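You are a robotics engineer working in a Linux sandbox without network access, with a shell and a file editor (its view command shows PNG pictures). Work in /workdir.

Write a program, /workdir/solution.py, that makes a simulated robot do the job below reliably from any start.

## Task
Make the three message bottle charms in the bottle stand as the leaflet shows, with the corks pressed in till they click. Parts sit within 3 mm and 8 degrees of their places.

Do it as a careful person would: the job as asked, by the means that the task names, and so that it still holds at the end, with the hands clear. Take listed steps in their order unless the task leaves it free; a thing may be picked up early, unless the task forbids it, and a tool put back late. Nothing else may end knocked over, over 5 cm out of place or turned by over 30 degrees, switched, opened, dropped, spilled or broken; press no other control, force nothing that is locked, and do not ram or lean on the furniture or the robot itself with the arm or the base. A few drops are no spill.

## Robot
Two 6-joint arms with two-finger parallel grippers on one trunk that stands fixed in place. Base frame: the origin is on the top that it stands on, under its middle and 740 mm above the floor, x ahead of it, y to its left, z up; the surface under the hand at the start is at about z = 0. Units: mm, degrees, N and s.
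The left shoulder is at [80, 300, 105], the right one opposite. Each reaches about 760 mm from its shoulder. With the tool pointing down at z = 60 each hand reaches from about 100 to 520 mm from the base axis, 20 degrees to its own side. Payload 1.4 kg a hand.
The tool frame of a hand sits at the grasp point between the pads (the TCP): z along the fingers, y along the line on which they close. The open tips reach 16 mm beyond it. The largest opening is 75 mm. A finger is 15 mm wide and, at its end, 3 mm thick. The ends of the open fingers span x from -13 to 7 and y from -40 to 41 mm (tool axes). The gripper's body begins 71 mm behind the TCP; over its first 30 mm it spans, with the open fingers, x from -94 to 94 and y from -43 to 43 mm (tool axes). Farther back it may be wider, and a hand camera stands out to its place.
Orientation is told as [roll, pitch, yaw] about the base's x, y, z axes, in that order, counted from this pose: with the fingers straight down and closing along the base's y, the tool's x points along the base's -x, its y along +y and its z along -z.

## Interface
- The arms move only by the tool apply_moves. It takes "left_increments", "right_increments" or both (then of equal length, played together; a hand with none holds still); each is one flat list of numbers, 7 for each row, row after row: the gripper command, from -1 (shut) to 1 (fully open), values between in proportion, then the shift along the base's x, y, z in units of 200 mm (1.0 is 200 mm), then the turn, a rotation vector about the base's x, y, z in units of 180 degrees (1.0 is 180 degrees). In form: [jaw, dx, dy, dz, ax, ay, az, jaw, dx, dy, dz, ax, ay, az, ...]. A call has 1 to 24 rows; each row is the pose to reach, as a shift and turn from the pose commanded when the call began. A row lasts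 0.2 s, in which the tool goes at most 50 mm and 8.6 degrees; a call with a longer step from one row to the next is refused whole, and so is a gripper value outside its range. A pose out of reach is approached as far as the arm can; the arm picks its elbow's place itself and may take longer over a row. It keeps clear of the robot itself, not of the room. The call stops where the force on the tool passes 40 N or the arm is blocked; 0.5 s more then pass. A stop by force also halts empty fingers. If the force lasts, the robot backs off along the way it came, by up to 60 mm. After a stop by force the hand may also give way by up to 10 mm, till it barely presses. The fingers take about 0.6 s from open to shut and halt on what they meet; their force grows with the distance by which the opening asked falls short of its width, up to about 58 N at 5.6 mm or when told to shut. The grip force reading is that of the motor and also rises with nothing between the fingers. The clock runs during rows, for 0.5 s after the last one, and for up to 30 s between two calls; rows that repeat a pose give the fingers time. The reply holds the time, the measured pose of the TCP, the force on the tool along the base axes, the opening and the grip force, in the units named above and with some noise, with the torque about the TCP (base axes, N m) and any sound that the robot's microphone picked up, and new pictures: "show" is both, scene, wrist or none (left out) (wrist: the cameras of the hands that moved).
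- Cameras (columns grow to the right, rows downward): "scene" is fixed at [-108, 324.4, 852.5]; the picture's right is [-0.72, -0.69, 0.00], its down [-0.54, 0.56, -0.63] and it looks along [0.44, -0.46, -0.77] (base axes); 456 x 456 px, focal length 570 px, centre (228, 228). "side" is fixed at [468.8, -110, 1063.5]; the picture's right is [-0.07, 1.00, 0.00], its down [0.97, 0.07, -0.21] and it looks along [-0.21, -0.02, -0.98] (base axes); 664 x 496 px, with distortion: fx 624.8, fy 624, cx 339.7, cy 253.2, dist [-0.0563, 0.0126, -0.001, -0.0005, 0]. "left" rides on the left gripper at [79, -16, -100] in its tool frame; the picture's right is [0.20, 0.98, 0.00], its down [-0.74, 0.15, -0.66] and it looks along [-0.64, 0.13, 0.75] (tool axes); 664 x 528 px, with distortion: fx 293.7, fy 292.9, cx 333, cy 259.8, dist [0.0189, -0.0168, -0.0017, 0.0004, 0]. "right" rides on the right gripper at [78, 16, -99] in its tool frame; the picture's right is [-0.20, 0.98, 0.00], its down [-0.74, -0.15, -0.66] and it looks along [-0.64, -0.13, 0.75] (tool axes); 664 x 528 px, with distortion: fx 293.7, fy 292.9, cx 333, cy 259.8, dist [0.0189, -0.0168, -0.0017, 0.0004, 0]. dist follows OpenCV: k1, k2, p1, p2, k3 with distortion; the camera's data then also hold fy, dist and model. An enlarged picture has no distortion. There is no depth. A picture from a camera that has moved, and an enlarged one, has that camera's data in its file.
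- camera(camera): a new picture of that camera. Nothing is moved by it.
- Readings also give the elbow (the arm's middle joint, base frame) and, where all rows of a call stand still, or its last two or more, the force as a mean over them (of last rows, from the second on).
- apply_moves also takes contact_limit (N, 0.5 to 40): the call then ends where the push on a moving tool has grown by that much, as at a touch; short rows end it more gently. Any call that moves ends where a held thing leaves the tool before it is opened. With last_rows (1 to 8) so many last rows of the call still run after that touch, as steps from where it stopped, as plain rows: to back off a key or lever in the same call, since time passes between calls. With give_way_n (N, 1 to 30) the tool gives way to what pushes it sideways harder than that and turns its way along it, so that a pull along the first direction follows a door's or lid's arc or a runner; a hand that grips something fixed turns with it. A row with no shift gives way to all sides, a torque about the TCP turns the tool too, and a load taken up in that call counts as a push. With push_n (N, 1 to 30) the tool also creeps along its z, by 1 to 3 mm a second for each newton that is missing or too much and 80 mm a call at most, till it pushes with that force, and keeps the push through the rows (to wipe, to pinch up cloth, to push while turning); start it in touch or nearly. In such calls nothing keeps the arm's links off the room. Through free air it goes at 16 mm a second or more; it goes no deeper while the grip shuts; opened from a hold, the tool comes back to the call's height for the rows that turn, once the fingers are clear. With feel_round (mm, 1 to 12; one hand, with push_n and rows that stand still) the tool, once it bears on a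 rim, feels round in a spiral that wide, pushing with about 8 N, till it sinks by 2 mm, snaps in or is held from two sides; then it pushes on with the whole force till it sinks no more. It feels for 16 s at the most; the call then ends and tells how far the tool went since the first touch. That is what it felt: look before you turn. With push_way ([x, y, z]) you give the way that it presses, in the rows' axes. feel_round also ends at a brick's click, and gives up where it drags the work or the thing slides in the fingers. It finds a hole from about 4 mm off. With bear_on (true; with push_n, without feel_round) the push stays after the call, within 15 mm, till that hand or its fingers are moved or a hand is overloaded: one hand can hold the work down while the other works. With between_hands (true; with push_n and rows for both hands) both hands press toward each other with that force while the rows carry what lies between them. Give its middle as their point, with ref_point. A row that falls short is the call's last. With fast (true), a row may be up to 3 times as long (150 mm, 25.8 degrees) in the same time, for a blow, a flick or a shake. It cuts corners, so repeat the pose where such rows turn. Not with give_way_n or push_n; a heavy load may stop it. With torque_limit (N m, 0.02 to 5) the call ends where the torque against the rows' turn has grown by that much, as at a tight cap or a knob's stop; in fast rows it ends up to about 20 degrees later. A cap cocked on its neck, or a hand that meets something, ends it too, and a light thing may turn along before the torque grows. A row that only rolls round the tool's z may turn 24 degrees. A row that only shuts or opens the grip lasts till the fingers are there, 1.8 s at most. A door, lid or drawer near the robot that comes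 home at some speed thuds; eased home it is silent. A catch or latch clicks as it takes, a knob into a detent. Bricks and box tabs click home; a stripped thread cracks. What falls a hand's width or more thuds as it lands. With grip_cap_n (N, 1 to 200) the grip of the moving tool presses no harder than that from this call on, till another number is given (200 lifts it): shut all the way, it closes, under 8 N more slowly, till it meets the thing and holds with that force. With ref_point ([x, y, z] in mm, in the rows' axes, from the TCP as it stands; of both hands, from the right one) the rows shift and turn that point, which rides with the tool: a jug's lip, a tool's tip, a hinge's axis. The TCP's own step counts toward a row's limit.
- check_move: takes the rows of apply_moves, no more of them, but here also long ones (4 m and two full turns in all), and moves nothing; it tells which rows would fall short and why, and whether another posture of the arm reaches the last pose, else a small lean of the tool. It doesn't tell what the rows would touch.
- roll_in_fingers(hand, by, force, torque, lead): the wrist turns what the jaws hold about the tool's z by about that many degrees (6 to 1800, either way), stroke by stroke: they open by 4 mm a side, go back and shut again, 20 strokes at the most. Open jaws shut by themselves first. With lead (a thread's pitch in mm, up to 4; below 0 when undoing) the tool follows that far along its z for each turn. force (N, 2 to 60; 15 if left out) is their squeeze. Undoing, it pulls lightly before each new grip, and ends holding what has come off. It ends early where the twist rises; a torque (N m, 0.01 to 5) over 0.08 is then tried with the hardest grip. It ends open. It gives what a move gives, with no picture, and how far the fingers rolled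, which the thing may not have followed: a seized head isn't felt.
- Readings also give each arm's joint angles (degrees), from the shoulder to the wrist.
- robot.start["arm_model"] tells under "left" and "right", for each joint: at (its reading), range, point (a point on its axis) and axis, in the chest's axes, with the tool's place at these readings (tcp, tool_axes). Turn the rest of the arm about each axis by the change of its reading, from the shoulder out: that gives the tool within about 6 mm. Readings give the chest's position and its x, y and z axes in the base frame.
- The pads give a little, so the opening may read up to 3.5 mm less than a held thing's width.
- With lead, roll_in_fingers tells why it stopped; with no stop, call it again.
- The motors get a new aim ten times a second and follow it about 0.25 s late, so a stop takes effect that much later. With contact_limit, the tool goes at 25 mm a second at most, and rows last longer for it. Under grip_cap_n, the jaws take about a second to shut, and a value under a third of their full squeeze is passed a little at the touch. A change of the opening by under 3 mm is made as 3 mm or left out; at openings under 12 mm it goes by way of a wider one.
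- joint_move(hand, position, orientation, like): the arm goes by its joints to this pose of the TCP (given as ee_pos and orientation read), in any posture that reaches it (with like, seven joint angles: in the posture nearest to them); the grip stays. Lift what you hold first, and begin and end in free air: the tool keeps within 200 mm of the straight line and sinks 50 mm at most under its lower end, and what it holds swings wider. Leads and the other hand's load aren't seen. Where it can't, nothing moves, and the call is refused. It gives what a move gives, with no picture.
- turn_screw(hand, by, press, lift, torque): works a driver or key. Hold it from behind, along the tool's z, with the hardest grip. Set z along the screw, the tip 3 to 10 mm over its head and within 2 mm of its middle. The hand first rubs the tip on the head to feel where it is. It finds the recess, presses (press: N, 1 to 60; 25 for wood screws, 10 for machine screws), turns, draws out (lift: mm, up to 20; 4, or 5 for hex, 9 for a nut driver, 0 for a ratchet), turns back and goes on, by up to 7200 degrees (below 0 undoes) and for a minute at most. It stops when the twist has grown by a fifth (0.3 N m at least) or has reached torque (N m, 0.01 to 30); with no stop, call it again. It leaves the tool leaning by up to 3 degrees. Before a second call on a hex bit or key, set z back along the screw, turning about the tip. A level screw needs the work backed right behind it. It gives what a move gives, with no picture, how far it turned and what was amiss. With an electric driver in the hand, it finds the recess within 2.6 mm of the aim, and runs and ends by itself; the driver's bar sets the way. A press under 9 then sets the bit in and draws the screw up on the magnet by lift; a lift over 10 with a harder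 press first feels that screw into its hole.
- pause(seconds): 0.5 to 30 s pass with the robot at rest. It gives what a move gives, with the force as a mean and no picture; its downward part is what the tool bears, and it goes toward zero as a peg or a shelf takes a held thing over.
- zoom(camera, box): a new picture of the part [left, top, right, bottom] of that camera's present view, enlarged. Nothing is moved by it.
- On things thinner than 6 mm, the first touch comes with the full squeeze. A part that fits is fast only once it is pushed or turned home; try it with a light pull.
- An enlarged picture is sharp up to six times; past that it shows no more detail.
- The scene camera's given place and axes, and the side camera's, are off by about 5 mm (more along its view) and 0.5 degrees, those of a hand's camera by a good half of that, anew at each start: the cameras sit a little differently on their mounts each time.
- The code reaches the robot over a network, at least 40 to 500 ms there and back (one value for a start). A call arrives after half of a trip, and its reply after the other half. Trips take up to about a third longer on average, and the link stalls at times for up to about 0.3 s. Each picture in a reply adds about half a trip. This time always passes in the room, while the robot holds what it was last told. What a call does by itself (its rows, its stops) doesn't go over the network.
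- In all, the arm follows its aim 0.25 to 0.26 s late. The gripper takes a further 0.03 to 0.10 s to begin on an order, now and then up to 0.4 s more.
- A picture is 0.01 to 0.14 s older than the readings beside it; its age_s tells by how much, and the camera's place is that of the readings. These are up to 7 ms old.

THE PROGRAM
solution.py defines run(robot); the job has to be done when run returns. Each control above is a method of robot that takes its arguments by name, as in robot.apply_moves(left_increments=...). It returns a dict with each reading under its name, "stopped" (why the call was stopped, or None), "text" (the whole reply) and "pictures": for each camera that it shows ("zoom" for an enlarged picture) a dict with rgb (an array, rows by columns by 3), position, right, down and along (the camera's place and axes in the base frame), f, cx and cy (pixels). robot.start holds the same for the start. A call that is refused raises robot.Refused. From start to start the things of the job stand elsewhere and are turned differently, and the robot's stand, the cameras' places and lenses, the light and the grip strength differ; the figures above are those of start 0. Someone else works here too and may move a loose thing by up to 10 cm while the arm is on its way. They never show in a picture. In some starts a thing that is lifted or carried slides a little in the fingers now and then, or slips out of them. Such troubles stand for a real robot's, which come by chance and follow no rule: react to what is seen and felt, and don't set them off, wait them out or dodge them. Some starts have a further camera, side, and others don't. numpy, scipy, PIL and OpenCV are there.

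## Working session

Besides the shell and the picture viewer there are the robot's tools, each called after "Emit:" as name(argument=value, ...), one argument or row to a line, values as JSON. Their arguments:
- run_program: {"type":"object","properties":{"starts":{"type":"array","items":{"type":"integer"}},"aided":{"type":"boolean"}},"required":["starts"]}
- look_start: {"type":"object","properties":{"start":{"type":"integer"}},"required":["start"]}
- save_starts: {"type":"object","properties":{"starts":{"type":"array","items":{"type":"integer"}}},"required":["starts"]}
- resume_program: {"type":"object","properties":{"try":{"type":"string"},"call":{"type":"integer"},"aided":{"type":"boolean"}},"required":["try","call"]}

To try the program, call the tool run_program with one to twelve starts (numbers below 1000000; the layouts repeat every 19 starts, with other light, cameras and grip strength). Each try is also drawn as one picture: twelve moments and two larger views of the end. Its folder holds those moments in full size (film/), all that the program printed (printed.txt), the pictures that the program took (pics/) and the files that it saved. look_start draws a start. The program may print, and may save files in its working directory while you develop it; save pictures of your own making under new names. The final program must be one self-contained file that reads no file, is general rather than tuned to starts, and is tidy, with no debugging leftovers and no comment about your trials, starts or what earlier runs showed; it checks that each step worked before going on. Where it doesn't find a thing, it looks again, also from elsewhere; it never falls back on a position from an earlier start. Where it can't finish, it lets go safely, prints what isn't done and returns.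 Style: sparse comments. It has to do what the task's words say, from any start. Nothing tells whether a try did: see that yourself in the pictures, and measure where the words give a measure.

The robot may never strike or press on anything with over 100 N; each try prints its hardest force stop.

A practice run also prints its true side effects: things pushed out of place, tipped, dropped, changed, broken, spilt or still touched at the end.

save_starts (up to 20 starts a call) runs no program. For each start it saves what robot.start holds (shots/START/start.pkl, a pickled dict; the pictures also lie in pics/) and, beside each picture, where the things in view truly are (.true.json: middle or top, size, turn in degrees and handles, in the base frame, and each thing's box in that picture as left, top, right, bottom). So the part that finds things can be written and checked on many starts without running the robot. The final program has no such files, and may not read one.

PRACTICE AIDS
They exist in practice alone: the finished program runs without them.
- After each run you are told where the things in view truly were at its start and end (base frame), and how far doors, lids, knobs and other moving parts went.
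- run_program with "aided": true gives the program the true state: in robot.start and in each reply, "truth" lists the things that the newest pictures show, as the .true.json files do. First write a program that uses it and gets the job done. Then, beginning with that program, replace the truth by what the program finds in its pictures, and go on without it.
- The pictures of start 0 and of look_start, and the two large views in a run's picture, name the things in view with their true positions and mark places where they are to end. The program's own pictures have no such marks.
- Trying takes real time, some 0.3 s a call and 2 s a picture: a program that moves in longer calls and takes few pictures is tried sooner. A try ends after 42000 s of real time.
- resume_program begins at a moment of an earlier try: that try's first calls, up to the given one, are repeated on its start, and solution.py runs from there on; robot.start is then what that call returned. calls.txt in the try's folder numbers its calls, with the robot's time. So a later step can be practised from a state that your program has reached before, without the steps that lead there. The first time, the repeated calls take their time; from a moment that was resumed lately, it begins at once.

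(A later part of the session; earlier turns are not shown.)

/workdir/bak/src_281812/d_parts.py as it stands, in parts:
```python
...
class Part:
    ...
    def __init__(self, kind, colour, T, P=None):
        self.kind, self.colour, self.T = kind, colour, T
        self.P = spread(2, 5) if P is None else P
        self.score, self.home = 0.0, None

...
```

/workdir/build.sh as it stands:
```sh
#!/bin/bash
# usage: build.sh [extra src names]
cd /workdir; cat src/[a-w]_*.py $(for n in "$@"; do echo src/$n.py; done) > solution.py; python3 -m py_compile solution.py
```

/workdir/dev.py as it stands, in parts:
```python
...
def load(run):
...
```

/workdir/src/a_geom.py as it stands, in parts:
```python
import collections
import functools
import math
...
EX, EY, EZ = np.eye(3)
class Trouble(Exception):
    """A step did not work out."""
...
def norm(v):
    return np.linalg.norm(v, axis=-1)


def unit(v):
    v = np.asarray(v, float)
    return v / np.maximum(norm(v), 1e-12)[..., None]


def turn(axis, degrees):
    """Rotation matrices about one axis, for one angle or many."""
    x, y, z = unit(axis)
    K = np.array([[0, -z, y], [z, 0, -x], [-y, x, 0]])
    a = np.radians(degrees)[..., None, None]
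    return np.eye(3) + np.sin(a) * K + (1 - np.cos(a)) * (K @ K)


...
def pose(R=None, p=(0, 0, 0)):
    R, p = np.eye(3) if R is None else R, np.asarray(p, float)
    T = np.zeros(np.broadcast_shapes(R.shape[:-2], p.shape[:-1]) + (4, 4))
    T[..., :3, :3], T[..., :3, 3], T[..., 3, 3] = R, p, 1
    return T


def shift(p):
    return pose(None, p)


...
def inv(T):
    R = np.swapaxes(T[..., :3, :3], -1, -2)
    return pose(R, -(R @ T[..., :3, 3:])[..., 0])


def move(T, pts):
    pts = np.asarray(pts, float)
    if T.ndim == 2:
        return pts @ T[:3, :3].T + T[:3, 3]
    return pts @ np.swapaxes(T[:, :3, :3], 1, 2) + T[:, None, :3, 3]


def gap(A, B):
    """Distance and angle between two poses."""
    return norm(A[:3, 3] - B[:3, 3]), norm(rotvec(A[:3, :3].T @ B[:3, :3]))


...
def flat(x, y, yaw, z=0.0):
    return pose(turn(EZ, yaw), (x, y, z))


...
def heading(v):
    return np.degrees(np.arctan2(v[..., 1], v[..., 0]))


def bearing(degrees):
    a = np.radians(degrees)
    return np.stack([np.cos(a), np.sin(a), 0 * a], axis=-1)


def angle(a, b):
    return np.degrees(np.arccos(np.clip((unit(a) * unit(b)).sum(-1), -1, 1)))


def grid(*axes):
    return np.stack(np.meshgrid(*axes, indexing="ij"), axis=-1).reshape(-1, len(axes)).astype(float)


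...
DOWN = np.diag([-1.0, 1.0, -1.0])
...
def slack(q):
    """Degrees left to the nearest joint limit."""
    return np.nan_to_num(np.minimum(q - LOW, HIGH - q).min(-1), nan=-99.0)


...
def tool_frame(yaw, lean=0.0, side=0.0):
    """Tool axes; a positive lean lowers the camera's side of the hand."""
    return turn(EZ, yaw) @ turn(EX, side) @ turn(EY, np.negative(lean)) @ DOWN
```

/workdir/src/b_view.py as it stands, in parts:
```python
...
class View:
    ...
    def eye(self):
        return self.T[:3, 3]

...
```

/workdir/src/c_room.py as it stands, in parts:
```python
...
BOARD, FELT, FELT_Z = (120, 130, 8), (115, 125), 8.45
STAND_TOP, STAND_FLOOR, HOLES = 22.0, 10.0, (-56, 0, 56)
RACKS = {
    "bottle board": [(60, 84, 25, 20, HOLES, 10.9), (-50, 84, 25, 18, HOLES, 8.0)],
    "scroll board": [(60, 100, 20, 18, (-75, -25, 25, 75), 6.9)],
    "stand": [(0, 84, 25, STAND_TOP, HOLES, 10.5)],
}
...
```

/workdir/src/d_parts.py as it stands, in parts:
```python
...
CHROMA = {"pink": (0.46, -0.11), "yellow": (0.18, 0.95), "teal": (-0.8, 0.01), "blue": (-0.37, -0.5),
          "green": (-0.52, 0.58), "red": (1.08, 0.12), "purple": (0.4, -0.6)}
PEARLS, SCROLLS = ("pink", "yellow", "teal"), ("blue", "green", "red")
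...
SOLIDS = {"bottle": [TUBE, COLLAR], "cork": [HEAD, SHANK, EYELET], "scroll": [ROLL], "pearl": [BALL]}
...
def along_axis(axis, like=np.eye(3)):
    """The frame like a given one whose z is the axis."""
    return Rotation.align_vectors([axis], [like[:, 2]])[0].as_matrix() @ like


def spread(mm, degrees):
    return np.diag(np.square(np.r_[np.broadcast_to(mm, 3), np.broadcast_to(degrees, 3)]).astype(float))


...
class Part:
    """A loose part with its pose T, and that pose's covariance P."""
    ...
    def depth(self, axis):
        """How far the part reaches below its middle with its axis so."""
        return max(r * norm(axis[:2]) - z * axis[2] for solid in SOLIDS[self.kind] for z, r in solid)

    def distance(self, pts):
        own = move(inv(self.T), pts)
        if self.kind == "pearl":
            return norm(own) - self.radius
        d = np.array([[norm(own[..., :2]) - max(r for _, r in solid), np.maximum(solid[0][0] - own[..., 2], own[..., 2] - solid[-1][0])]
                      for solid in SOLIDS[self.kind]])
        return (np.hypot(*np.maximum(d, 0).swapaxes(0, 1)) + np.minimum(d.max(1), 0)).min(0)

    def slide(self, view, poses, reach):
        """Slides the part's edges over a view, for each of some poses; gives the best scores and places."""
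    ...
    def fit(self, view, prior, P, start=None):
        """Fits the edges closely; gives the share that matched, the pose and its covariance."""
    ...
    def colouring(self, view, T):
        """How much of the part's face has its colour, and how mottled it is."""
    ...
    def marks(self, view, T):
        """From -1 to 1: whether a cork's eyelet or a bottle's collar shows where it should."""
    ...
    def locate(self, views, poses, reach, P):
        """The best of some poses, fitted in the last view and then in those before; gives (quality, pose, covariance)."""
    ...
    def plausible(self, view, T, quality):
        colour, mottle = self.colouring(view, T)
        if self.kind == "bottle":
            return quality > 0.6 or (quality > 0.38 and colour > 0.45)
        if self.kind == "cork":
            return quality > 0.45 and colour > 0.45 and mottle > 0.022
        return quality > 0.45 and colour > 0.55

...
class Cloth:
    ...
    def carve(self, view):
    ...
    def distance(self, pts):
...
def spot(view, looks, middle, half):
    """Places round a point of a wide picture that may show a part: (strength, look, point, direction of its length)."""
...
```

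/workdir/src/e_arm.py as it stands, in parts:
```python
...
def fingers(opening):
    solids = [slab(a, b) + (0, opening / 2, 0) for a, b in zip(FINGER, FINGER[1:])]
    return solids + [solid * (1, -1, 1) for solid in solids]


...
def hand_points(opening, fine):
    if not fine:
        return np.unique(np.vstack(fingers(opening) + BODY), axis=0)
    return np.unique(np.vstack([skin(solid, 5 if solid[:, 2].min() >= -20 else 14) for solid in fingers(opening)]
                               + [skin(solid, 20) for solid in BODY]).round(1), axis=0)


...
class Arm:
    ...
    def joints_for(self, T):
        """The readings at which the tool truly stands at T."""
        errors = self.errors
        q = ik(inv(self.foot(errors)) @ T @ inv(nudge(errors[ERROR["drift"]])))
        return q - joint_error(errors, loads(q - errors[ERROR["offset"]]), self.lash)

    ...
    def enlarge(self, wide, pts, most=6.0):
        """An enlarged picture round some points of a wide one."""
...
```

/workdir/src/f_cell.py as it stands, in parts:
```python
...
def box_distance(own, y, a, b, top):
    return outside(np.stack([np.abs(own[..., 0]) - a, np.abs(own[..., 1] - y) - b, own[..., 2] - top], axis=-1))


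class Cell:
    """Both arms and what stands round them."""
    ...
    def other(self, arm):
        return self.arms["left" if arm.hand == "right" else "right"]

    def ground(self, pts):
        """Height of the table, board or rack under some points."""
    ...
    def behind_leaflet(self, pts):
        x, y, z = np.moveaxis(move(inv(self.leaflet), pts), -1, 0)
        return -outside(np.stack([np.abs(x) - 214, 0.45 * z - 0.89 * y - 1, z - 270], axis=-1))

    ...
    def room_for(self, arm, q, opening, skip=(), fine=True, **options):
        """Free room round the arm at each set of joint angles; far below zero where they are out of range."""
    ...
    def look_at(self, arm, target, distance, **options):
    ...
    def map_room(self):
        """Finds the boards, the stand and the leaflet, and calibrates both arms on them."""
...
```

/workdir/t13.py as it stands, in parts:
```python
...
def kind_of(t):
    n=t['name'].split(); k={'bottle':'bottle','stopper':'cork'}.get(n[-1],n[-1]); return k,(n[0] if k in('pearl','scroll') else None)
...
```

```bash
cd /workdir; ls src
cat > src/g_sight.py <<'E'


# ---------------------------------------------------------------- keeping track of parts

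COUNTS = {"bottle": 3, "cork": 3, **{colour: 1 for colour in CHROMA}}
LEVELS = (STAND_TOP, 20.0, 18.0, FELT_Z, 0.0)


def new_part(look):
    kind = "pearl" if look in PEARLS else "scroll" if look in CHROMA else look
    return Part(kind, look if look in CHROMA else None, np.eye(4))


def off_ray(view, point, other):
    """Distance of a point from the line of sight to another."""
    return norm(np.cross(unit(other - view.eye), point - view.eye))


class Watch(Cell):
    """Finds the loose parts and keeps their poses up to date."""

    def __init__(self, robot):
        super().__init__(robot)
        self.rejected = []

    def missing(self):
        return [look for look, count in COUNTS.items() if sum(part.look == look for part in self.parts) < count]

    def zoom(self, arm, wide, point, half):
        return arm.enlarge(wide, point + half * grid([-1, 1], [-1, 1]) @ along_axis(point - wide.eye)[:, :2].T)

    def resting(self, part, view, point, axis, along=0.0):
        """The pose of a part that rests on something, with one point of its axis in the line of sight to a point."""
        ray = unit(point - view.eye)
        for level in LEVELS:
            place = view.eye + ray * (level + part.depth(axis) + along * axis[2] - view.eye[2]) / ray[2] - along * axis
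            if self.ground(place) > level - 0.6:
                break
        return pose(along_axis(axis), place)

    def seat(self, part):
        """Uses that a part rests on a level face, where its fitted pose agrees with that."""
        if min(angle(part.axis, EZ), angle(part.axis, -EZ)) < 7:
            part.T = pose(along_axis(EZ * np.sign(part.axis[2]), part.T[:3, :3]), part.place)
        under = self.ground(part.place + grid([-3, 3], [-3, 3], [0])) + part.depth(part.axis)
        error = min(under - part.place[2], key=abs)
        if abs(error) < 1.5 + 3 * math.sqrt(part.P[2, 2]):
            P = part.P.copy()
            gain = P[:, 2] / (P[2, 2] + 0.25 ** 2)
            part.T, part.P = pose(part.T[:3, :3], part.place + gain[:3] * error), P - np.outer(gain, P[2])

    def identify(self, arm, wide, look, point, direction):
        """Takes an enlarged picture of a spotted place; gives the part that is there, if any."""
        part = new_part(look)
        if direction is EZ:
            poses = [self.resting(part, wide, point, EZ, 29.0)]
        else:
            across = None if direction is None else np.cross(direction, point - wide.eye)
            poses = [self.resting(part, wide, point, axis) for axis in part.axes(across)]
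        reach = 18 if part.kind == "bottle" and direction is not EZ else 8
        scores, places = part.slide(wide, poses, reach)
        if scores.max() < 0.25:
            return None
        view = self.zoom(arm, wide, places[scores.argmax()], part.reach + 18)
        quality, part.T, part.P = part.locate([view], poses, reach, spread(5, 8))
        if not part.plausible(view, part.T, quality) or any(other.distance(part.place) < 0 for other in self.parts):
            return None
        part.score, part.view = quality, view
        self.seat(part)
        return part

    def scan(self, arm, wide, middle, half):
        """Adds the parts that a wide picture shows round a point and that are not known yet."""
        self.cloth.carve(wide)
        holes = [move(place, (x, y, top)) for name, place in self.estimate.places().items()
                 for y, _, _, top, xs, _ in RACKS[name] for x in xs]
        for strength, look, point, direction in spot(wide, COUNTS, middle, half):
            wanted = look in self.missing()
            known = [part for part in self.parts if part.look == look or part.home is not None or not wanted]
            line = point + unit(wide.eye - point) * np.arange(-25, 90, 4.0)[:, None]
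            if (any(part.distance(line).min() < 5 for part in known) or self.behind_leaflet(point) > 3
                    or (look == "cork" and min(off_ray(wide, hole, point) for hole in holes) < 9)
                    or (not wanted and strength < (0.62 if look == "cork" else 0.48))
                    or sum(look == name and norm(point - at) < 12 for name, at in self.rejected) >= (3 if wanted else 1)):
                continue
            part = self.identify(arm, wide, look, point, direction)
            if part is None:
                self.rejected.append((look, point))
            else:
                self.parts.append(part)

    def survey(self, wanted, near=None):
        """Looks over the table, beginning near a point, till the wanted parts are found."""
        stand = self.estimate.place("stand")
        stops = [("right", (300, 40)), ("right", (120, 100)), ("right", (-100, 100)), ("left", (-200, 60)), ("left", (-380, 130)),
                 ("right", (420, 120)), ("right", (380, -40)), ("right", (150, -60)), ("right", (0, 170)), ("right", (-120, -60)),
                 ("left", (-380, -30)), ("left", (-250, 200))]
        stops = [(self.arms[hand], move(stand, (*at, 0))) for hand, at in stops]
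        if near is not None:
            stops = [(self.nearest_arm(near), near * (1, 1, 0))] + sorted(stops, key=lambda stop: norm(stop[1] - near))
        for k, (arm, target) in enumerate(stops * 2):
            if not set(wanted) & set(self.missing()) and (near is not None or k >= 5):
                return
            wide = self.look_at(arm, target, 330 if k < len(stops) else 270, slant=30 if k < len(stops) else 12)
            if wide is not None:
                self.scan(arm, wide, wide.eye, 420)

    def nearest_arm(self, point):
        return min(self.arms.values(), key=lambda arm: norm(point - arm.base[:3, 3]) + 60 * arm.side)

    def inspect(self, part):
        """Fits a part afresh in a close picture, together with its last one; forgets it if it isn't there."""
        for slant in (28, 42, 12):
            for arm in (self.nearest_arm(part.place), self.other(self.nearest_arm(part.place))):
                wide = self.look_at(arm, part.place, 200, slant=slant, across=part.place - part.view.eye)
                if wide is not None:
                    break
            else:
                continue
            view = self.zoom(arm, wide, part.place, part.reach + 16)
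            axes = part.axes()
            if part.kind == "bottle":
                axes = axes[(np.abs(axes @ part.axis) > 0.92) | (axes[:, 2] == 1)]
            poses = [part.T] + [pose(along_axis(axis, part.T[:3, :3]), part.place) for axis in axes]
            quality, T, P = part.locate([part.view, view], poses, 9, spread(4, 8))
            if part.plausible(view, T, quality):
                part.T, part.P, part.score, part.view = T, P, quality, view
                self.seat(part)
                self.scan(arm, wide, part.place, 130)
                return
            if quality < 0.35 and slant != 28:
                break
        self.forget(part)
        raise Trouble(f"the {part} is no longer where it was")

    def forget(self, part):
        self.parts.remove(part)
        self.rejected, self.last_seen = [], part.place

    def follow_up(self, part, view, reach=5):
        """Corrects a part's pose by one more picture; tells whether it is still there."""
        start = pose(part.T[:3, :3], part.slide(view, [part.T], reach)[1][0])
        share, T, P = part.fit(view, part.T, part.P + spread(0.8, 1.0), start)
        quality = (share + part.slide(view, [T], 1)[0][0]) / 2
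        if quality < 0.4:
            return False
        part.T, part.P, part.view = T, P, view
        return True

    def gauge(self, arm, view):
        """Measures how the held part sits between the fingers."""
        part, tool = arm.held, view.T @ inv(arm.lens)
        pad = shift((0, 0, 10))
        turns = [0] if part.kind == "pearl" else [0, *np.arange(-87.5, 90, 5.0)]
        poses = [tool @ pad @ pose(turn(EY, a)) @ inv(pad) @ arm.grasp for a in turns]
        scores, places = part.slide(view, poses, 9)
        best = np.argmax(scores - 0.002 * np.abs(turns))
        axes = np.kron(np.eye(2), tool[:3, :3])
        found = []
        for k, start in ((0, poses[0]), (best, pose(poses[best][:3, :3], places[best]))):
            slid = max(0.8, norm(start[:3, 3] - poses[k][:3, 3]))
            share, T, _ = part.fit(view, poses[k], axes @ spread((slid, 0.6, slid), (1.0, 4, 1.0)) @ axes.T, start)
            found.append(((share + part.slide(view, [T], 1)[0][0]) / 2, T))
        quality, T = found[1] if found[1][0] > found[0][0] + 0.02 else found[0]
        if quality < 0.3:
            raise Trouble(f"the {part} does not show in the fingers")
        part.T, arm.grasp = T, inv(tool) @ T
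        return quality
E
cat > src/h_plan.py <<'E'


# ---------------------------------------------------------------- choosing grasps

# With their costs: where along its axis a part is held, and where on the pads.
ALONG = {"bottle": {19: 0, 8: 5, -3: 9, -12: 14, -20: 22}, "cork": {0: 0}, "scroll": {10: 0, 0: 14}, "pearl": {0: 0}}
PADS = {(0, 8): 0, (0, 10): 1, (0, 12): 3, (2, 12): 5, (-2, 12): 5, (0, 13.5): 8}
LEANS = (0, 10, 20, 30, 36, 40, 44, 48, 52, 56, 64, 76, 90)
SPINS = turn(EZ, np.arange(0, 360, 7.5))
RIM, HOVER = STAND_FLOOR + 58, 42.0

Hold = collections.namedtuple("Hold", "cost tool opening")
Plan = collections.namedtuple("Plan", "cost arm pick target")


def above(tool, by):
    """Tool poses moved as nearly upward as the gap between the fingers allows."""
    across = tool[..., :3, 1]
    return shift(by * unit(EZ - across * across[..., 2:])) @ tool


def ease(q):
    """Degrees left to a joint limit or to the stretched arm."""
    return np.minimum(slack(q), np.nan_to_num(0.6 * (q[..., 2] + 70), nan=-99.0))


def grasps(part):
    """Poses of a part in the tool's frame: (cost, lean, place along its axis, pose)."""
    for lean in sorted({*LEANS, *np.negative(LEANS)}, key=abs):
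        for along, dear in ALONG[part.kind].items():
            for (x, z), shallow in PADS.items():
                R = tool_frame(0, lean)
                if x * lean <= 0 and (x == 0 or lean != 0):
                    yield dear + shallow, lean, along, inv(pose(R, EZ * along - R @ (x, 0, z)))


class Planner(Watch):
    """Chooses how a part is taken and where it is put next."""

    def hole(self, slot):
        return move(self.estimate.place("stand"), (HOLES[slot], 0, STAND_FLOOR))

    def best_hold(self, arm, tools, costs, openings, skip, below=np.inf):
        """The cheapest of some tool poses that the arm reaches with room to spare, if it costs less than below."""
        costs = costs + 0.4 * np.degrees(np.abs(np.arcsin(tools[:, 2, 1].clip(-1, 1))))
        keep = (tools[:, 2, 2] < -0.3) & (np.abs(tools[:, 2, 1]) < 0.4) & (costs < below)
        tools, costs = tools[keep], costs[keep]
        if not len(tools):
            return None
        q = arm.joints_for(tools)
        spare = np.minimum(ease(q), ease(arm.joints_for(above(tools, HOVER + 8))) + 2)
        costs = costs + 0.5 * np.maximum(15 - spare, 0) + 0.02 * np.abs(q[:, 3:] - (60, 0, 0)).sum(1)
        order = [k for k in np.argsort(np.nan_to_num(costs, nan=999)) if spare[k] > 3]
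        best = None
        for start in range(0, len(order), 24):
            chunk = np.array([k for k in order[start:start + 24] if costs[k] < below])
            if not len(chunk):
                break
            for extra, opening in enumerate(openings):
                rough = chunk[self.room_for(arm, q[chunk], opening, skip, fine=False) > 0.8]
                if len(rough):
                    room = self.room_for(arm, q[rough], opening, skip)
                    touch = np.maximum(-self.cloth.distance(move(tools[rough], hand_points(round(opening), False)).reshape(-1, 3)), 0)
                    total = (costs[rough] + 4 * extra + 2 * np.clip(5 - room, 0, 5) ** 1.7 + 999 * (room < 0.8)
                             + 3 * touch.reshape(len(rough), -1).max(1))
                    if total.min() < min(below, 999):
                        below = total.min()
                        best = Hold(below, tools[rough[total.argmin()]], opening)
        return best

    def taking(self, arm, part, grasp, below=np.inf):
        tools = part.T @ pose(SPINS) @ inv(grasp)
        return self.best_hold(arm, tools, np.zeros(len(tools)), [2 * part.radius + 14, 2 * part.radius + 7], [part], below)

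    def putting(self, arm, part, grasp, target, below=np.inf):
        """The best tool pose for a held part at a target: (poses of the part, their costs, what may be touched)."""
        poses, costs, touched = target
        return self.best_hold(arm, poses @ inv(grasp), costs, [2 * part.radius + 8], [part, *touched], below)

    def in_stand(self, part, grasp, slot, yaws=None):
        """The target at which a held part is let go in the stand, if this grasp allows one."""
        spins = SPINS if yaws is None else turn(EZ, yaws)
        tips = move(inv(grasp), hand_points(round(2 * part.radius), False)[:, :3])
        tips = tips[norm(tips[:, :2]) < 26, 2].min()
        if part.kind == "bottle":
            place, fits, touched = self.hole(slot) + EZ * 29, tips > -13, []
        else:
            bottle = self.installed["bottle", slot]
            z = {"pearl": 1.2 - tips, "scroll": max(2.0 - tips, -1.0), "cork": 6.0}[part.kind]
            fits = {"pearl": True, "scroll": z < 8, "cork": tips > -4.6 and angle(grasp[:3, 2], -EZ) < 9}[part.kind]
            place, touched = move(bottle.T, EZ * 29) + EZ * z, [other for other in self.parts if other.home == slot]
        return (pose(spins, place), np.zeros(len(spins)), touched) if fits else None

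    def free_spots(self, part, size):
        """Level places in the right arm's easy reach with so much free room, and their costs."""
        right = self.arms["right"].base[:3, 3]
        pts = [grid(np.arange(160, 480, 24), np.arange(-640, 120, 24), [0])]
        if size < 15:
            pts += [move(self.estimate.place("bottle board"), grid([-28, 28], [-50, 60], [0]))]
        pts = np.vstack(pts)
        pts = pts[np.abs(norm(pts - right) - 305) < 125]
        pts[:, 2] = self.ground(pts)
        ring = bearing(np.arange(0, 360, 30.0))
        level = np.all([self.ground(pts + r * d) == pts[:, 2] for d in ring for r in (size / 2, size)], axis=0)
        around = np.array([pts + (size + 8) * d + EZ * 8 for d in ring] + [pts + EZ * 8])
        pts = pts[level & (self.distance(around, [part], cloth=-10.0).min(0) > 7.5)]
        crowd = np.min([norm((pts - other.place)[:, :2]) - other.reach for other in self.parts if other is not part] + [np.full(len(pts), 99)], axis=0)
        stand = box_distance(move(inv(self.estimate.place("stand")), pts), 0, 84, 30, 99)
        keep = (crowd > 24) & (stand > 35)
        costs = (0.2 * np.maximum(50 - crowd, 0) + 0.01 * norm(pts - part.place) + 0.01 * norm(pts - self.hole(1))
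                 + 0.08 * np.maximum(norm(pts - right) - 380, 0))
        return pts[keep], costs[keep]

    def upright_at(self, part, pts, costs):
        poses = pose(SPINS[::2], (pts + EZ * part.depth(EZ))[:, None])
        return poses.reshape(-1, 4, 4), np.repeat(costs, len(SPINS[::2])), []

    def search(self, part, options, below=np.inf):
        """The cheapest plan; options gives for a grasp the pairs (cost, target) at which it may end."""
        rows = [(cost + extra, grasp, target) for cost, lean, along, grasp in grasps(part) for extra, target in options(lean, along, grasp)]
        best, picks = None, {}
        for cost, grasp, target in sorted(rows, key=lambda row: row[0]):
            for arm in self.arms.values():
                base = cost + 3 * (arm.hand == "left")
                if base >= below or norm(part.place - arm.base[:3, 3]) > 720:
                    continue
                key = (arm.hand, grasp.tobytes())
                if key not in picks:
                    picks[key] = self.taking(arm, part, grasp, below - base)
                if picks[key] is not None:
                    held = upright_pearl(grasp) if part.kind == "pearl" else grasp
                    put = self.putting(arm, part, held, target, below - base - picks[key].cost)
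                    if put is not None:
                        below = base + picks[key].cost + put.cost
                        best = Plan(below, arm, picks[key], target)
        return best

    def plan(self, part, slot, relay=True):
        """Straight into the stand if that is easy, else upright to a free spot, else laid down with a better heading."""
        standing = part.kind == "pearl" or part.axis[2] > 0.98
        stage = self.upright_at(part, *self.free_spots(part, 11))

        def options(lean, along, grasp):
            if abs(lean) > 56 or (standing and abs(lean) > 40):
                return []
            home = self.in_stand(part, upright_pearl(grasp) if part.kind == "pearl" else grasp, slot)
            tilt = 0.15 * abs(lean) if standing else 0.0
            return [(tilt + 0.5 * max(abs(lean) - 15, 0), home)] * (home is not None) + [(tilt + 30, stage)]

        best = self.search(part, options)
        if relay and not standing and (best is None or best.cost > 75):
            best = self.relay(part, slot, np.inf if best is None else best.cost) or best
        return best

    def relay(self, part, slot, below):
        """A plan that lays a part down where it is easier to stand it up."""
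        pts, costs = self.free_spots(part, part.reach + 8)
        order = np.argsort(costs + 0.05 * np.abs(pts[:, 1] + 60) - 0.5 * pts[:, 2])
        here = part.T
        for k in order[:4]:
            toward = heading(self.arms["right"].base[:3, 3] - pts[k])
            for yaw in (0, 90, -90, 180):
                axis = bearing(toward + yaw)
                part.T = there = pose(along_axis(axis), pts[k] + EZ * part.depth(axis))
                try:
                    after = self.plan(part, slot, relay=False)
                finally:
                    part.T = here
                if after is not None and after.cost + 30 < below:
                    target = (there @ pose(SPINS), np.zeros(len(SPINS)), [])
                    first = self.search(part, lambda lean, along, grasp: [(0.1 * (90 - abs(lean)), target)], below - after.cost - 15)
                    if first is not None:
                        return first
        return None


def upright_pearl(grasp):
    """A pearl has no axis of its own, so the tool's is taken."""
    return pose(DOWN, grasp[:3, 3])
E
sed -i 's/^import functools/import collections\nimport functools/' src/a_geom.py
sed -i 's/        self.score, self.home = 0.0, None/        self.score, self.home, self.view = 0.0, None, None/' src/d_parts.py
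sed -i 's/        self.rejected = \[\]$/        self.rejected, self.last_seen, self.installed = [], None, {}/' src/g_sight.py
cat > t18.py <<'E'
# offline planner test on the true layouts
from dev import *
from t13 import kind_of
def layout(s):
    T={}
    for f in glob.glob(f'/workdir/shots/{s}/pics/*.true.json'):
        for t in json.load(open(f))['things']: T[(t['name'],tuple(t['centre']))]=t
    return list(T.values())
class Rb: pass
def cell_for(s,cls):
    rb=Rb(); rb.start=pickle.load(open(f'/workdir/shots/{s}/start.pkl','rb')); c=cls(rb); L=layout(s)
    fab=[t for t in L if 'fabric' in t['name']][0]['centre']; st=np.array([fab[0]-70,fab[1]-527,-90.])
    if s==6: st[1]=-197
    E=c.estimate; E.x[E.index['stand']]=st; E.x[E.index['scroll board']]=st+(40,-255,0); E.x[E.index['bottle board']]=st+(45,275,0); E.known=set(RACKS)
    c.leaflet=flat(st[0]+215,st[1]-60,-90)
    for a in c.arms.values(): a.q=PARKED.copy()
    for t in L:
        k,col=kind_of(t)
        if k in SOLIDS and col!='black' and 'leaflet' not in t['name']:
            ax=turn(EZ,t['yaw']+90)@turn(EY,t['tilt'] or 0)@EZ if k!='pearl' else EZ
            p=Part(k,col,pose(along_axis(ax),t['centre'])); c.parts.append(p)
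            if abs(ax[2])<.1 or ax[2]>.99: p.T[2,3]=c.ground(p.place)+p.depth(ax)
    return c
if __name__=='__main__':
  for s in map(int,sys.argv[1:]):
    c=cell_for(s,Planner); out=[]
    for kind in SOLIDS if 0 else ('bottle','pearl','scroll','cork'):
        for slot,p in enumerate([p for p in c.parts if p.kind==kind and p.colour!='purple']):
            t=time.time(); pl=c.plan(p,slot); t=time.time()-t
            if pl is None: out.append(f'{p} {p.place.round()} {p.axis.round(1)} NONE {t:.0f}s')
            else:
                g=inv(p.T)@pl.pick.tool; n=len(pl.target[0])
                if kind in('bottle','cork') or pl.cost>15: out.append(f"{kind[0]}{'L' if p.axis[2]<.9 else 'S'} {pl.arm.hand[0]} {'home' if n==48 and pl.target[0][0][2,2]>.9 else 'relay' if n==48 else 'up'} c{pl.cost:.0f} l{angle(g[:3,2],-EZ)*np.sign(-g[2,0]):.0f} {t:.0f}s")
            p.T=shift(c.hole(slot)+EZ*{'bottle':29,'pearl':10,'scroll':31,'cork':64}[kind]); p.home=slot; c.installed[kind,slot]=p
    print(s,'; '.join(out),flush=True)
E
timeout 550 python3 t18.py 1 2
```

```text
a_geom.py
b_view.py
c_room.py
d_parts.py
e_arm.py
f_cell.py
x_collect.py
x_dev.py
x_exp.py
x_fing.py
1 bS r home c6 l20 0s; bS r home c13 l30 1s; bS r home c3 l10 0s; pS r home c20 l0 1s; pS r home c32 l10 1s; cL l relay c32 l90 2s; cL l relay c12 l90 2s; cL r up c73 l-44 1s
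2 bS r home c6 l20 0s; bS r home c17 l36 2s; bS r home c2 l10 0s; pS r home c17 l10 0s; cL l relay c26 l-90 4s; cL r up c49 l-44 1s; cL l relay c11 l90 2s
```

```bash
cd /workdir; (timeout 550 python3 t18.py 0 3 4 5 6 7 8 9 10 > /tmp/p1.txt 2>&1 &  timeout 550 python3 t18.py 11 12 13 14 15 16 17 18 > /tmp/p2.txt 2>&1; wait); cat /tmp/p1.txt /tmp/p2.txt | sed 's/ [0-3]s//g; s/bS r home c[0-9] l[0-9-]*; //g'
```

```text
0 bS r home c13 l30; bS r home c14 l30; pS r home c32 l10; cL r relay c45 l-76; cL l up c50 l-44; cork [410. 163.  18.] [0. 1. 0.] NONE 36s
3 bS r home c13 l30; bS r home c13 l30; cL l relay c44 l-90 9s; cL l relay c54 l-76 9s; cL l up c69 l56
4 bS r home c13 l30; bS r home c13 l30; pS r home c36 l10; cork [347.  32.  18.] [ 0.5 -0.9  0. ] NONE 40s; cL l relay c27 l90 12s; cL l relay c38 l90 12s
5 bL r home c59 l-44 4s; pink pearl [ 395. -498.    6.] [0. 0. 1.] NONE; yellow pearl [ 325. -677.    6.] [0. 0. 1.] NONE; pS r home c41 l10; cL r relay c15 l-90; cL r relay c23 l-76 4s; cL r relay c11 l90 4s
6 cL r relay c23 l-90 4s; cL l relay c40 l-76 11s; cL r up c61 l-44
7 bS r home c13 l30; bS r home c20 l40; pS r home c18 l10; cL r relay c14 l-90 5s; cS l up c50 l10; cL r relay c29 l-90 6s
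8 bS l home c13 l20; bL r home c39 l-44; cL l up c50 l-44; cL r up c49 l-44; cL r relay c26 l90 8s
9 yellow pearl [ 312. -672.    6.] [0. 0. 1.] NONE; teal pearl [ 297. -615.   15.] [0. 0. 1.] NONE; cL l relay c23 l-90; cL r up c43 l-36; cork [238.  37.  18.] [-1.  -0.1 -0. ] NONE 54s
10 bL r home c8 l-20; bL r home c40 l-44; pS r home c17 l10; cL r up c54 l-44; cL l up c84 l56 32s; cL l up c49 l-44
11 pink pearl [ 444. -646.    6.] [0. 0. 1.] NONE; pS r home c28 l10; cL r relay c32 l90 5s; cL l relay c64 l-90 14s; cL r relay c40 l-76 5s
12 bL r home c40 l-48; yellow pearl [ 493. -501.    6.] [0. 0. 1.] NONE; teal pearl [ 418. -553.   15.] [0. 0. 1.] NONE; cL l relay c47 l90; cL l up c72 l56; cL l relay c36 l90 12s
13 bL r home c33 l-44; bL r home c29 l-48; pS r home c20 l0; pS r home c28 l10; cL l relay c29 l90 8s; cL l up c59 l-40; cL l up c83 l-48 25s
14 bL r relay c20 l90 7s; bL r home c37 l-48; pS r home c18 l10; cL l relay c52 l-90; cL l up c58 l-40; cork [ 238. -203.   10.] [ 1. -0.  0.] NONE 33s
15 bS r home c13 l30; bL r home c57 l-44 4s; pS r home c19 l0; blue scroll [ 394. -313.    6.] [0. 1. 0.] NONE 23s; cL r up c57 l-48; cork [496.  45.  10.] [-0.4  0.9  0. ] NONE 38s; cL l relay c32 l90 4s
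16 bottle [539. 150.  10.] [1. 0. 0.] NONE 57s; bS r home c16 l30; pS r home c17 l0; cL l up c55 l-44; cL r relay c49 l-90 6s; cL r up c47 l-40
17 bL r relay c28 l-64 13s; bS r home c13 l30; pS r home c25 l10; pS r home c18 l0; cL l relay c38 l-90 8s; cL r up c60 l-44; cL r up c54 l-44
18 bL r home c29 l-40; bL l relay c30 l90 6s; cL l up c49 l-40; cL r relay c28 l-90 6s; cork [359.  55.  11.] [-0.1  0.9 -0.4] NONE 44s
```

```bash
cd /workdir; python3 - <<'E'
s=open('src/h_plan.py').read()
s=s.replace("if x * lean <= 0 and (x == 0 or lean != 0):","if x == 0 or lean != 0:")
s=s.replace("(2, 12): 5, (-2, 12): 5, (0, 13.5): 8}","(2, 12): 5, (-2, 12): 5, (0, 13.5): 8, (3, 13): 10, (-3, 13): 10}")
open('src/h_plan.py','w').write(s)
E
cat > src/x_dev.py <<'E'


import pickle, time, traceback
np.set_printoptions(precision=2, suppress=True, linewidth=200)
DEV = dict(views=[], robot=None, n=0, k=-1, things=[], fits=[], t0=time.time())
LOGF = open('log.txt', 'w')
def say(*a):
    print('[%d %ds]' % (DEV['n'], time.time() - DEV['t0']), *a, file=LOGF, flush=True)
def note_truth(truth):
    if isinstance(truth, dict): truth = truth.get('things') or sum([v.get('things', v) if isinstance(v, dict) else v for v in truth.values()], [])
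    DEV['truth'] = truth
    for t in truth:
        many = t['name'] in ('charm bottle', 'cork stopper')
        DEV['things'] = [o for o in DEV['things'] if o['name'] != t['name'] or (many and norm(np.subtract(o['centre'], t['centre'])) > 15)] + [t]
class Spy:
    def __init__(s, robot):
        s._r = robot; s.start = robot.start; s.Refused = robot.Refused
        if robot.start.get('truth'): note_truth(robot.start['truth'])
    def __getattr__(s, name):
        f = getattr(s._r, name)
        def call(**kw):
            r = f(**kw); DEV['n'] += 1
            if r.get('pictures'): DEV['pic'] = list(r['pictures'].values())[0]; DEV['k'] += len(r['pictures'])
            if r.get('truth'): note_truth(r['truth'])
            if r.get('stopped'): say('STOP', r['stopped'])
            for l in r['text'].split('\n'):
                if l.split(':')[0].split('_')[0] not in ('clock', 'left', 'right', 'chest position', 'chest axes') and name not in ('camera', 'zoom') and l.strip(): say('TEXT', l[:300])
            return r
        return call
def keep(view, arm, tag):
    view.k = len(DEV['views'])
    DEV['views'].append(dict(n=DEV['n'], k=DEV['k'], things=list(DEV['things']), leaflet=DEV.get('leaflet'), tag=tag, hand=arm.hand, pic={k: v for k, v in DEV['pic'].items() if k != 'rgb'}, T=view.T.copy(), lens=arm.lens,
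        opening=arm.opening, places=arm.estimate.places(), truth=DEV.get('truth'), q=arm.q.copy(), tool=arm.tool, gains=view.gains, grasp=arm.grasp.copy() if arm.held else None))
def after(cls, name):
    def wrap_(g):
        f = getattr(cls, name)
        def h(*a, **k):
            t = time.time(); r = f(*a, **k); DEV['dt'] = time.time() - t; g(r, *a, **k); return r
        setattr(cls, name, h)
    return wrap_
_look = Cell.look
def look(self, arm):
    before = arm.tool @ arm.lens; DEV['leaflet'] = self.leaflet; DEV['cell'] = self
    v = _look(self, arm); keep(v, arm, 'wide')
    say('look', 'v%d' % v.k, arm.hand, arm.q.round(), [m[:2] for m in v.matched], 'inno', np.array(gap(before, v.T)))
    return v
Cell.look = look
@after(Arm, 'enlarge')
def _(v, self, *a, **k): keep(v, self, 'zoom')
def true_of(part, T):
    cell = DEV['cell']; word = {'cork': 'stopper'}.get(part.kind, part.kind)
    ts = [t for t in DEV.get('truth') or [] if t['name'].endswith(word) and t['name'].startswith(part.colour or '')]
    if not ts: return ''
    G = gauge(cell); t = min(ts, key=lambda t: norm(move(G, t['centre']) - T[:3, 3]))
    return 'err %s tilt %.0f/%s' % ((T[:3, 3] - move(G, t['centre'])).round(1), angle(T[:3, 2], EZ), t['tilt'])
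def gauge(cell):
    A = []; B = []
    for t in DEV['things']:
        for n in RACKS:
            if n.split()[0] in t['name'] and n.split()[-1] in t['name'] and (n == 'stand') == ('stand' in t['name']):
                A.append(t['centre'][:2]); B.append(cell.estimate[n][:2])
    if not A: return np.eye(4)
    A, B = np.array(A), np.array(B); a, b = A - A.mean(0), B - B.mean(0)
    th = np.degrees(np.arctan2((a[:, 0] * b[:, 1] - a[:, 1] * b[:, 0]).sum(), (a * b).sum()))
    return flat(*B.mean(0), th) @ flat(*-A.mean(0), 0)
def fitted(tag, part, view, T, text):
    DEV['fits'].append(dict(tag=tag, kind=part.kind, colour=part.colour, view=view.k, T=T.copy(), text=text, n=DEV['n']))
    say(tag, 'f%d' % (len(DEV['fits']) - 1), part, T[:3, 3].round(1), T[:3, 2].round(2), text, true_of(part, T))
@after(Part, 'plausible')
def _(r, part, view, T, quality): fitted('seen' if r else 'NOT', part, view, T, 'q%.2f c%.2f m%.3f k%.1f' % (quality, *part.colouring(view, T), part.marks(view, T)))
@after(Watch, 'follow_up')
def _(r, self, part, view, *a, **k): fitted('follow' if r else 'NOFOLLOW', part, view, part.T, '')
@after(Watch, 'gauge')
def _(r, self, arm, view): fitted('gauge', arm.held, view, arm.held.T, 'q%.2f at %s ax %s' % (r, arm.grasp[:3, 3].round(1), arm.grasp[:3, 2].round(2)))
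@after(Watch, 'seat')
def _(r, self, part): say('   seated', part.place.round(1), true_of(part, part.T))
def snapshot(cell, name):
    parts = [dict(p.__dict__, view=p.view.k if p.view is not None else None) for p in cell.parts]
    pickle.dump(dict(parts=parts, x=cell.estimate.x, P=cell.estimate.P, leaflet=cell.leaflet, pro=cell.cloth.pro.astype(np.int16), con=cell.cloth.con.astype(np.int16), n=DEV['n'],
        arms={h: {k: v for k, v in a.__dict__.items() if k not in ('robot', 'estimate', 'held', 'reply')} for h, a in cell.arms.items()}), open(name + '.pkl', 'wb'))
def finish():
    pickle.dump(DEV['views'], open('views.pkl', 'wb')); pickle.dump(DEV['fits'], open('fits.pkl', 'wb'))
E
cat > src/x_exp.py <<'E'

def run(robot):
    robot=Spy(robot)
    try:
        cell=Planner(robot); cell.map_room()
        cell.survey(COUNTS)
        say('missing',cell.missing()); print('missing',cell.missing(),len(cell.parts))
        for part in sorted(cell.parts,key=lambda p:p.place[1]):
            if part.kind in('bottle','cork') or part.axis[2]<.9:
                try: cell.inspect(part)
                except Trouble as e: say('TROUBLE',e); print(e)
        snapshot(cell,'state')
    except Exception:
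        say(traceback.format_exc()); print('CRASH')
    finish()
E
./build.sh x_dev x_exp && echo ok
```

```text
ok
```

Emit:
run_program(
  starts=[29,33],
  aided=true,
)

```text
start 29: the program ran to its end; ended at 149 s after 75 calls; force stops 0; side effects: none; picture: runs/010_start29/film.png
truly, at the start (base frame, mm): charm bottle middle [454.0, -75.0, 22.0], turned 78.0 degrees; pink glass pearl middle [399.0, -593.0, 15.0], turned 53.0 degrees; blue paper scroll middle [316.0, -445.0, 23.0], turned -24.0 degrees; charm bottle middle [471.0, -46.0, 10.0], turned 79.0 degrees; yellow glass pearl middle [316.0, -485.0, 15.0], turned 151.0 degrees; green paper scroll middle [447.0, -674.0, 15.0], turned 30.0 degrees; charm bottle middle [321.0, 33.0, 37.0], turned 167.0 degrees; teal glass pearl middle [268.0, -447.0, 15.0], turned -84.0 degrees; red paper scroll middle [309.0, -569.0, 23.0], turned 143.0 degrees; cork stopper middle [465.0, -197.0, 10.0], turned 137.0 degrees; cork stopper middle [419.0, -13.0, 18.0], turned -53.0 degrees; cork stopper middle [263.0, -139.0, 18.0], turned 26.0 degrees; black glass pearl middle [257.0, -527.0, 18.0], turned -90.0 degrees; floral fabric middle [337.0, 230.0, 24.0], its own corners [[270.0, 320.0, 5.0], [211.0, 224.0, 0.0], [350.0, 141.0, 26.0], [460.0, 143.0, 1.0]], 23% lying open; scroll board middle [307.0, -552.0, 9.0], turned -90.0 degrees; purple paper scroll middle [367.0, -577.0, 23.0], turned -90.0 degrees
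truly, at the end (base frame, mm): charm bottle middle [454.0, -75.0, 22.0], turned 78.0 degrees; pink glass pearl middle [399.0, -593.0, 15.0], turned 53.0 degrees; blue paper scroll middle [316.0, -445.0, 23.0], turned -24.0 degrees; charm bottle middle [471.0, -46.0, 10.0], turned 79.0 degrees; yellow glass pearl middle [316.0, -485.0, 15.0], turned 151.0 degrees; green paper scroll middle [447.0, -674.0, 15.0], turned 30.0 degrees; charm bottle middle [321.0, 33.0, 37.0], turned 167.0 degrees; teal glass pearl middle [268.0, -447.0, 15.0], turned -84.0 degrees; cork stopper middle [465.0, -197.0, 10.0], turned 137.0 degrees; cork stopper middle [419.0, -13.0, 18.0], turned -53.0 degrees; cork stopper middle [263.0, -139.0, 18.0], turned 26.0 degrees; bottle board middle [299.0, -45.0, 10.0], turned -99.0 degrees; floral fabric middle [337.0, 230.0, 24.0], its own corners [[270.0, 320.0, 5.0], [211.0, 224.0, 0.0], [350.0, 141.0, 26.0], [460.0, 143.0, 1.0]], 23% lying open; bottle stand middle [267.0, -297.0, 11.0], turned -90.0 degrees; bottle charm leaflet middle [574.0, -283.0, 133.0], turned -89.0 degrees
missing [] 13

start 33: the program ran to its end; ended at 74 s after 29 calls; force stops 0; side effects: none; picture: runs/010_start33/film.png
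truly, at the start (base frame, mm): charm bottle middle [417.0, -26.0, 10.0], turned -88.0 degrees; pink glass pearl middle [192.0, -452.0, 15.0], turned 63.0 degrees; blue paper scroll middle [289.0, -589.0, 23.0], turned -18.0 degrees; charm bottle middle [374.0, -101.0, 37.0], turned 17.0 degrees; yellow glass pearl middle [347.0, -644.0, 15.0], turned -59.0 degrees; green paper scroll middle [351.0, -513.0, 23.0], turned 6.0 degrees; charm bottle middle [349.0, 136.0, 10.0], turned 169.0 degrees; teal glass pearl middle [257.0, -485.0, 15.0], turned 93.0 degrees; red paper scroll middle [379.0, -535.0, 23.0], turned -84.0 degrees; cork stopper middle [340.0, -233.0, 10.0], turned -78.0 degrees; cork stopper middle [459.0, 58.0, 10.0], turned 10.0 degrees; cork stopper middle [238.0, -203.0, 10.0], turned -91.0 degrees; black glass pearl middle [207.0, -527.0, 18.0], turned -90.0 degrees; scroll board middle [257.0, -552.0, 9.0], turned -90.0 degrees; floral fabric middle [287.0, 230.0, 23.0], its own corners [[220.0, 320.0, 5.0], [161.0, 224.0, 0.0], [297.0, 142.0, 24.0], [409.0, 142.0, 2.0]], 22% lying open; purple paper scroll middle [317.0, -577.0, 23.0], turned -90.0 degrees
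truly, at the end (base frame, mm): charm bottle middle [417.0, -26.0, 10.0], turned -88.0 degrees; pink glass pearl middle [192.0, -452.0, 15.0], turned 63.0 degrees; blue paper scroll middle [289.0, -589.0, 23.0], turned -18.0 degrees; charm bottle middle [374.0, -101.0, 37.0], turned 17.0 degrees; yellow glass pearl middle [347.0, -644.0, 15.0], turned -59.0 degrees; green paper scroll middle [351.0, -513.0, 23.0], turned 6.0 degrees; charm bottle middle [349.0, 136.0, 10.0], turned 169.0 degrees; teal glass pearl middle [257.0, -485.0, 15.0], turned 93.0 degrees; red paper scroll middle [379.0, -535.0, 23.0], turned -84.0 degrees; cork stopper middle [340.0, -233.0, 10.0], turned -78.0 degrees; cork stopper middle [459.0, 58.0, 10.0], turned 10.0 degrees; cork stopper middle [238.0, -203.0, 10.0], turned -91.0 degrees; black glass pearl middle [207.0, -527.0, 18.0], turned -90.0 degrees; scroll board middle [257.0, -552.0, 9.0], turned -90.0 degrees; purple paper scroll middle [317.0, -577.0, 23.0], turned -90.0 degrees; bottle stand middle [217.0, -297.0, 11.0], turned -90.0 degrees
CRASH
```

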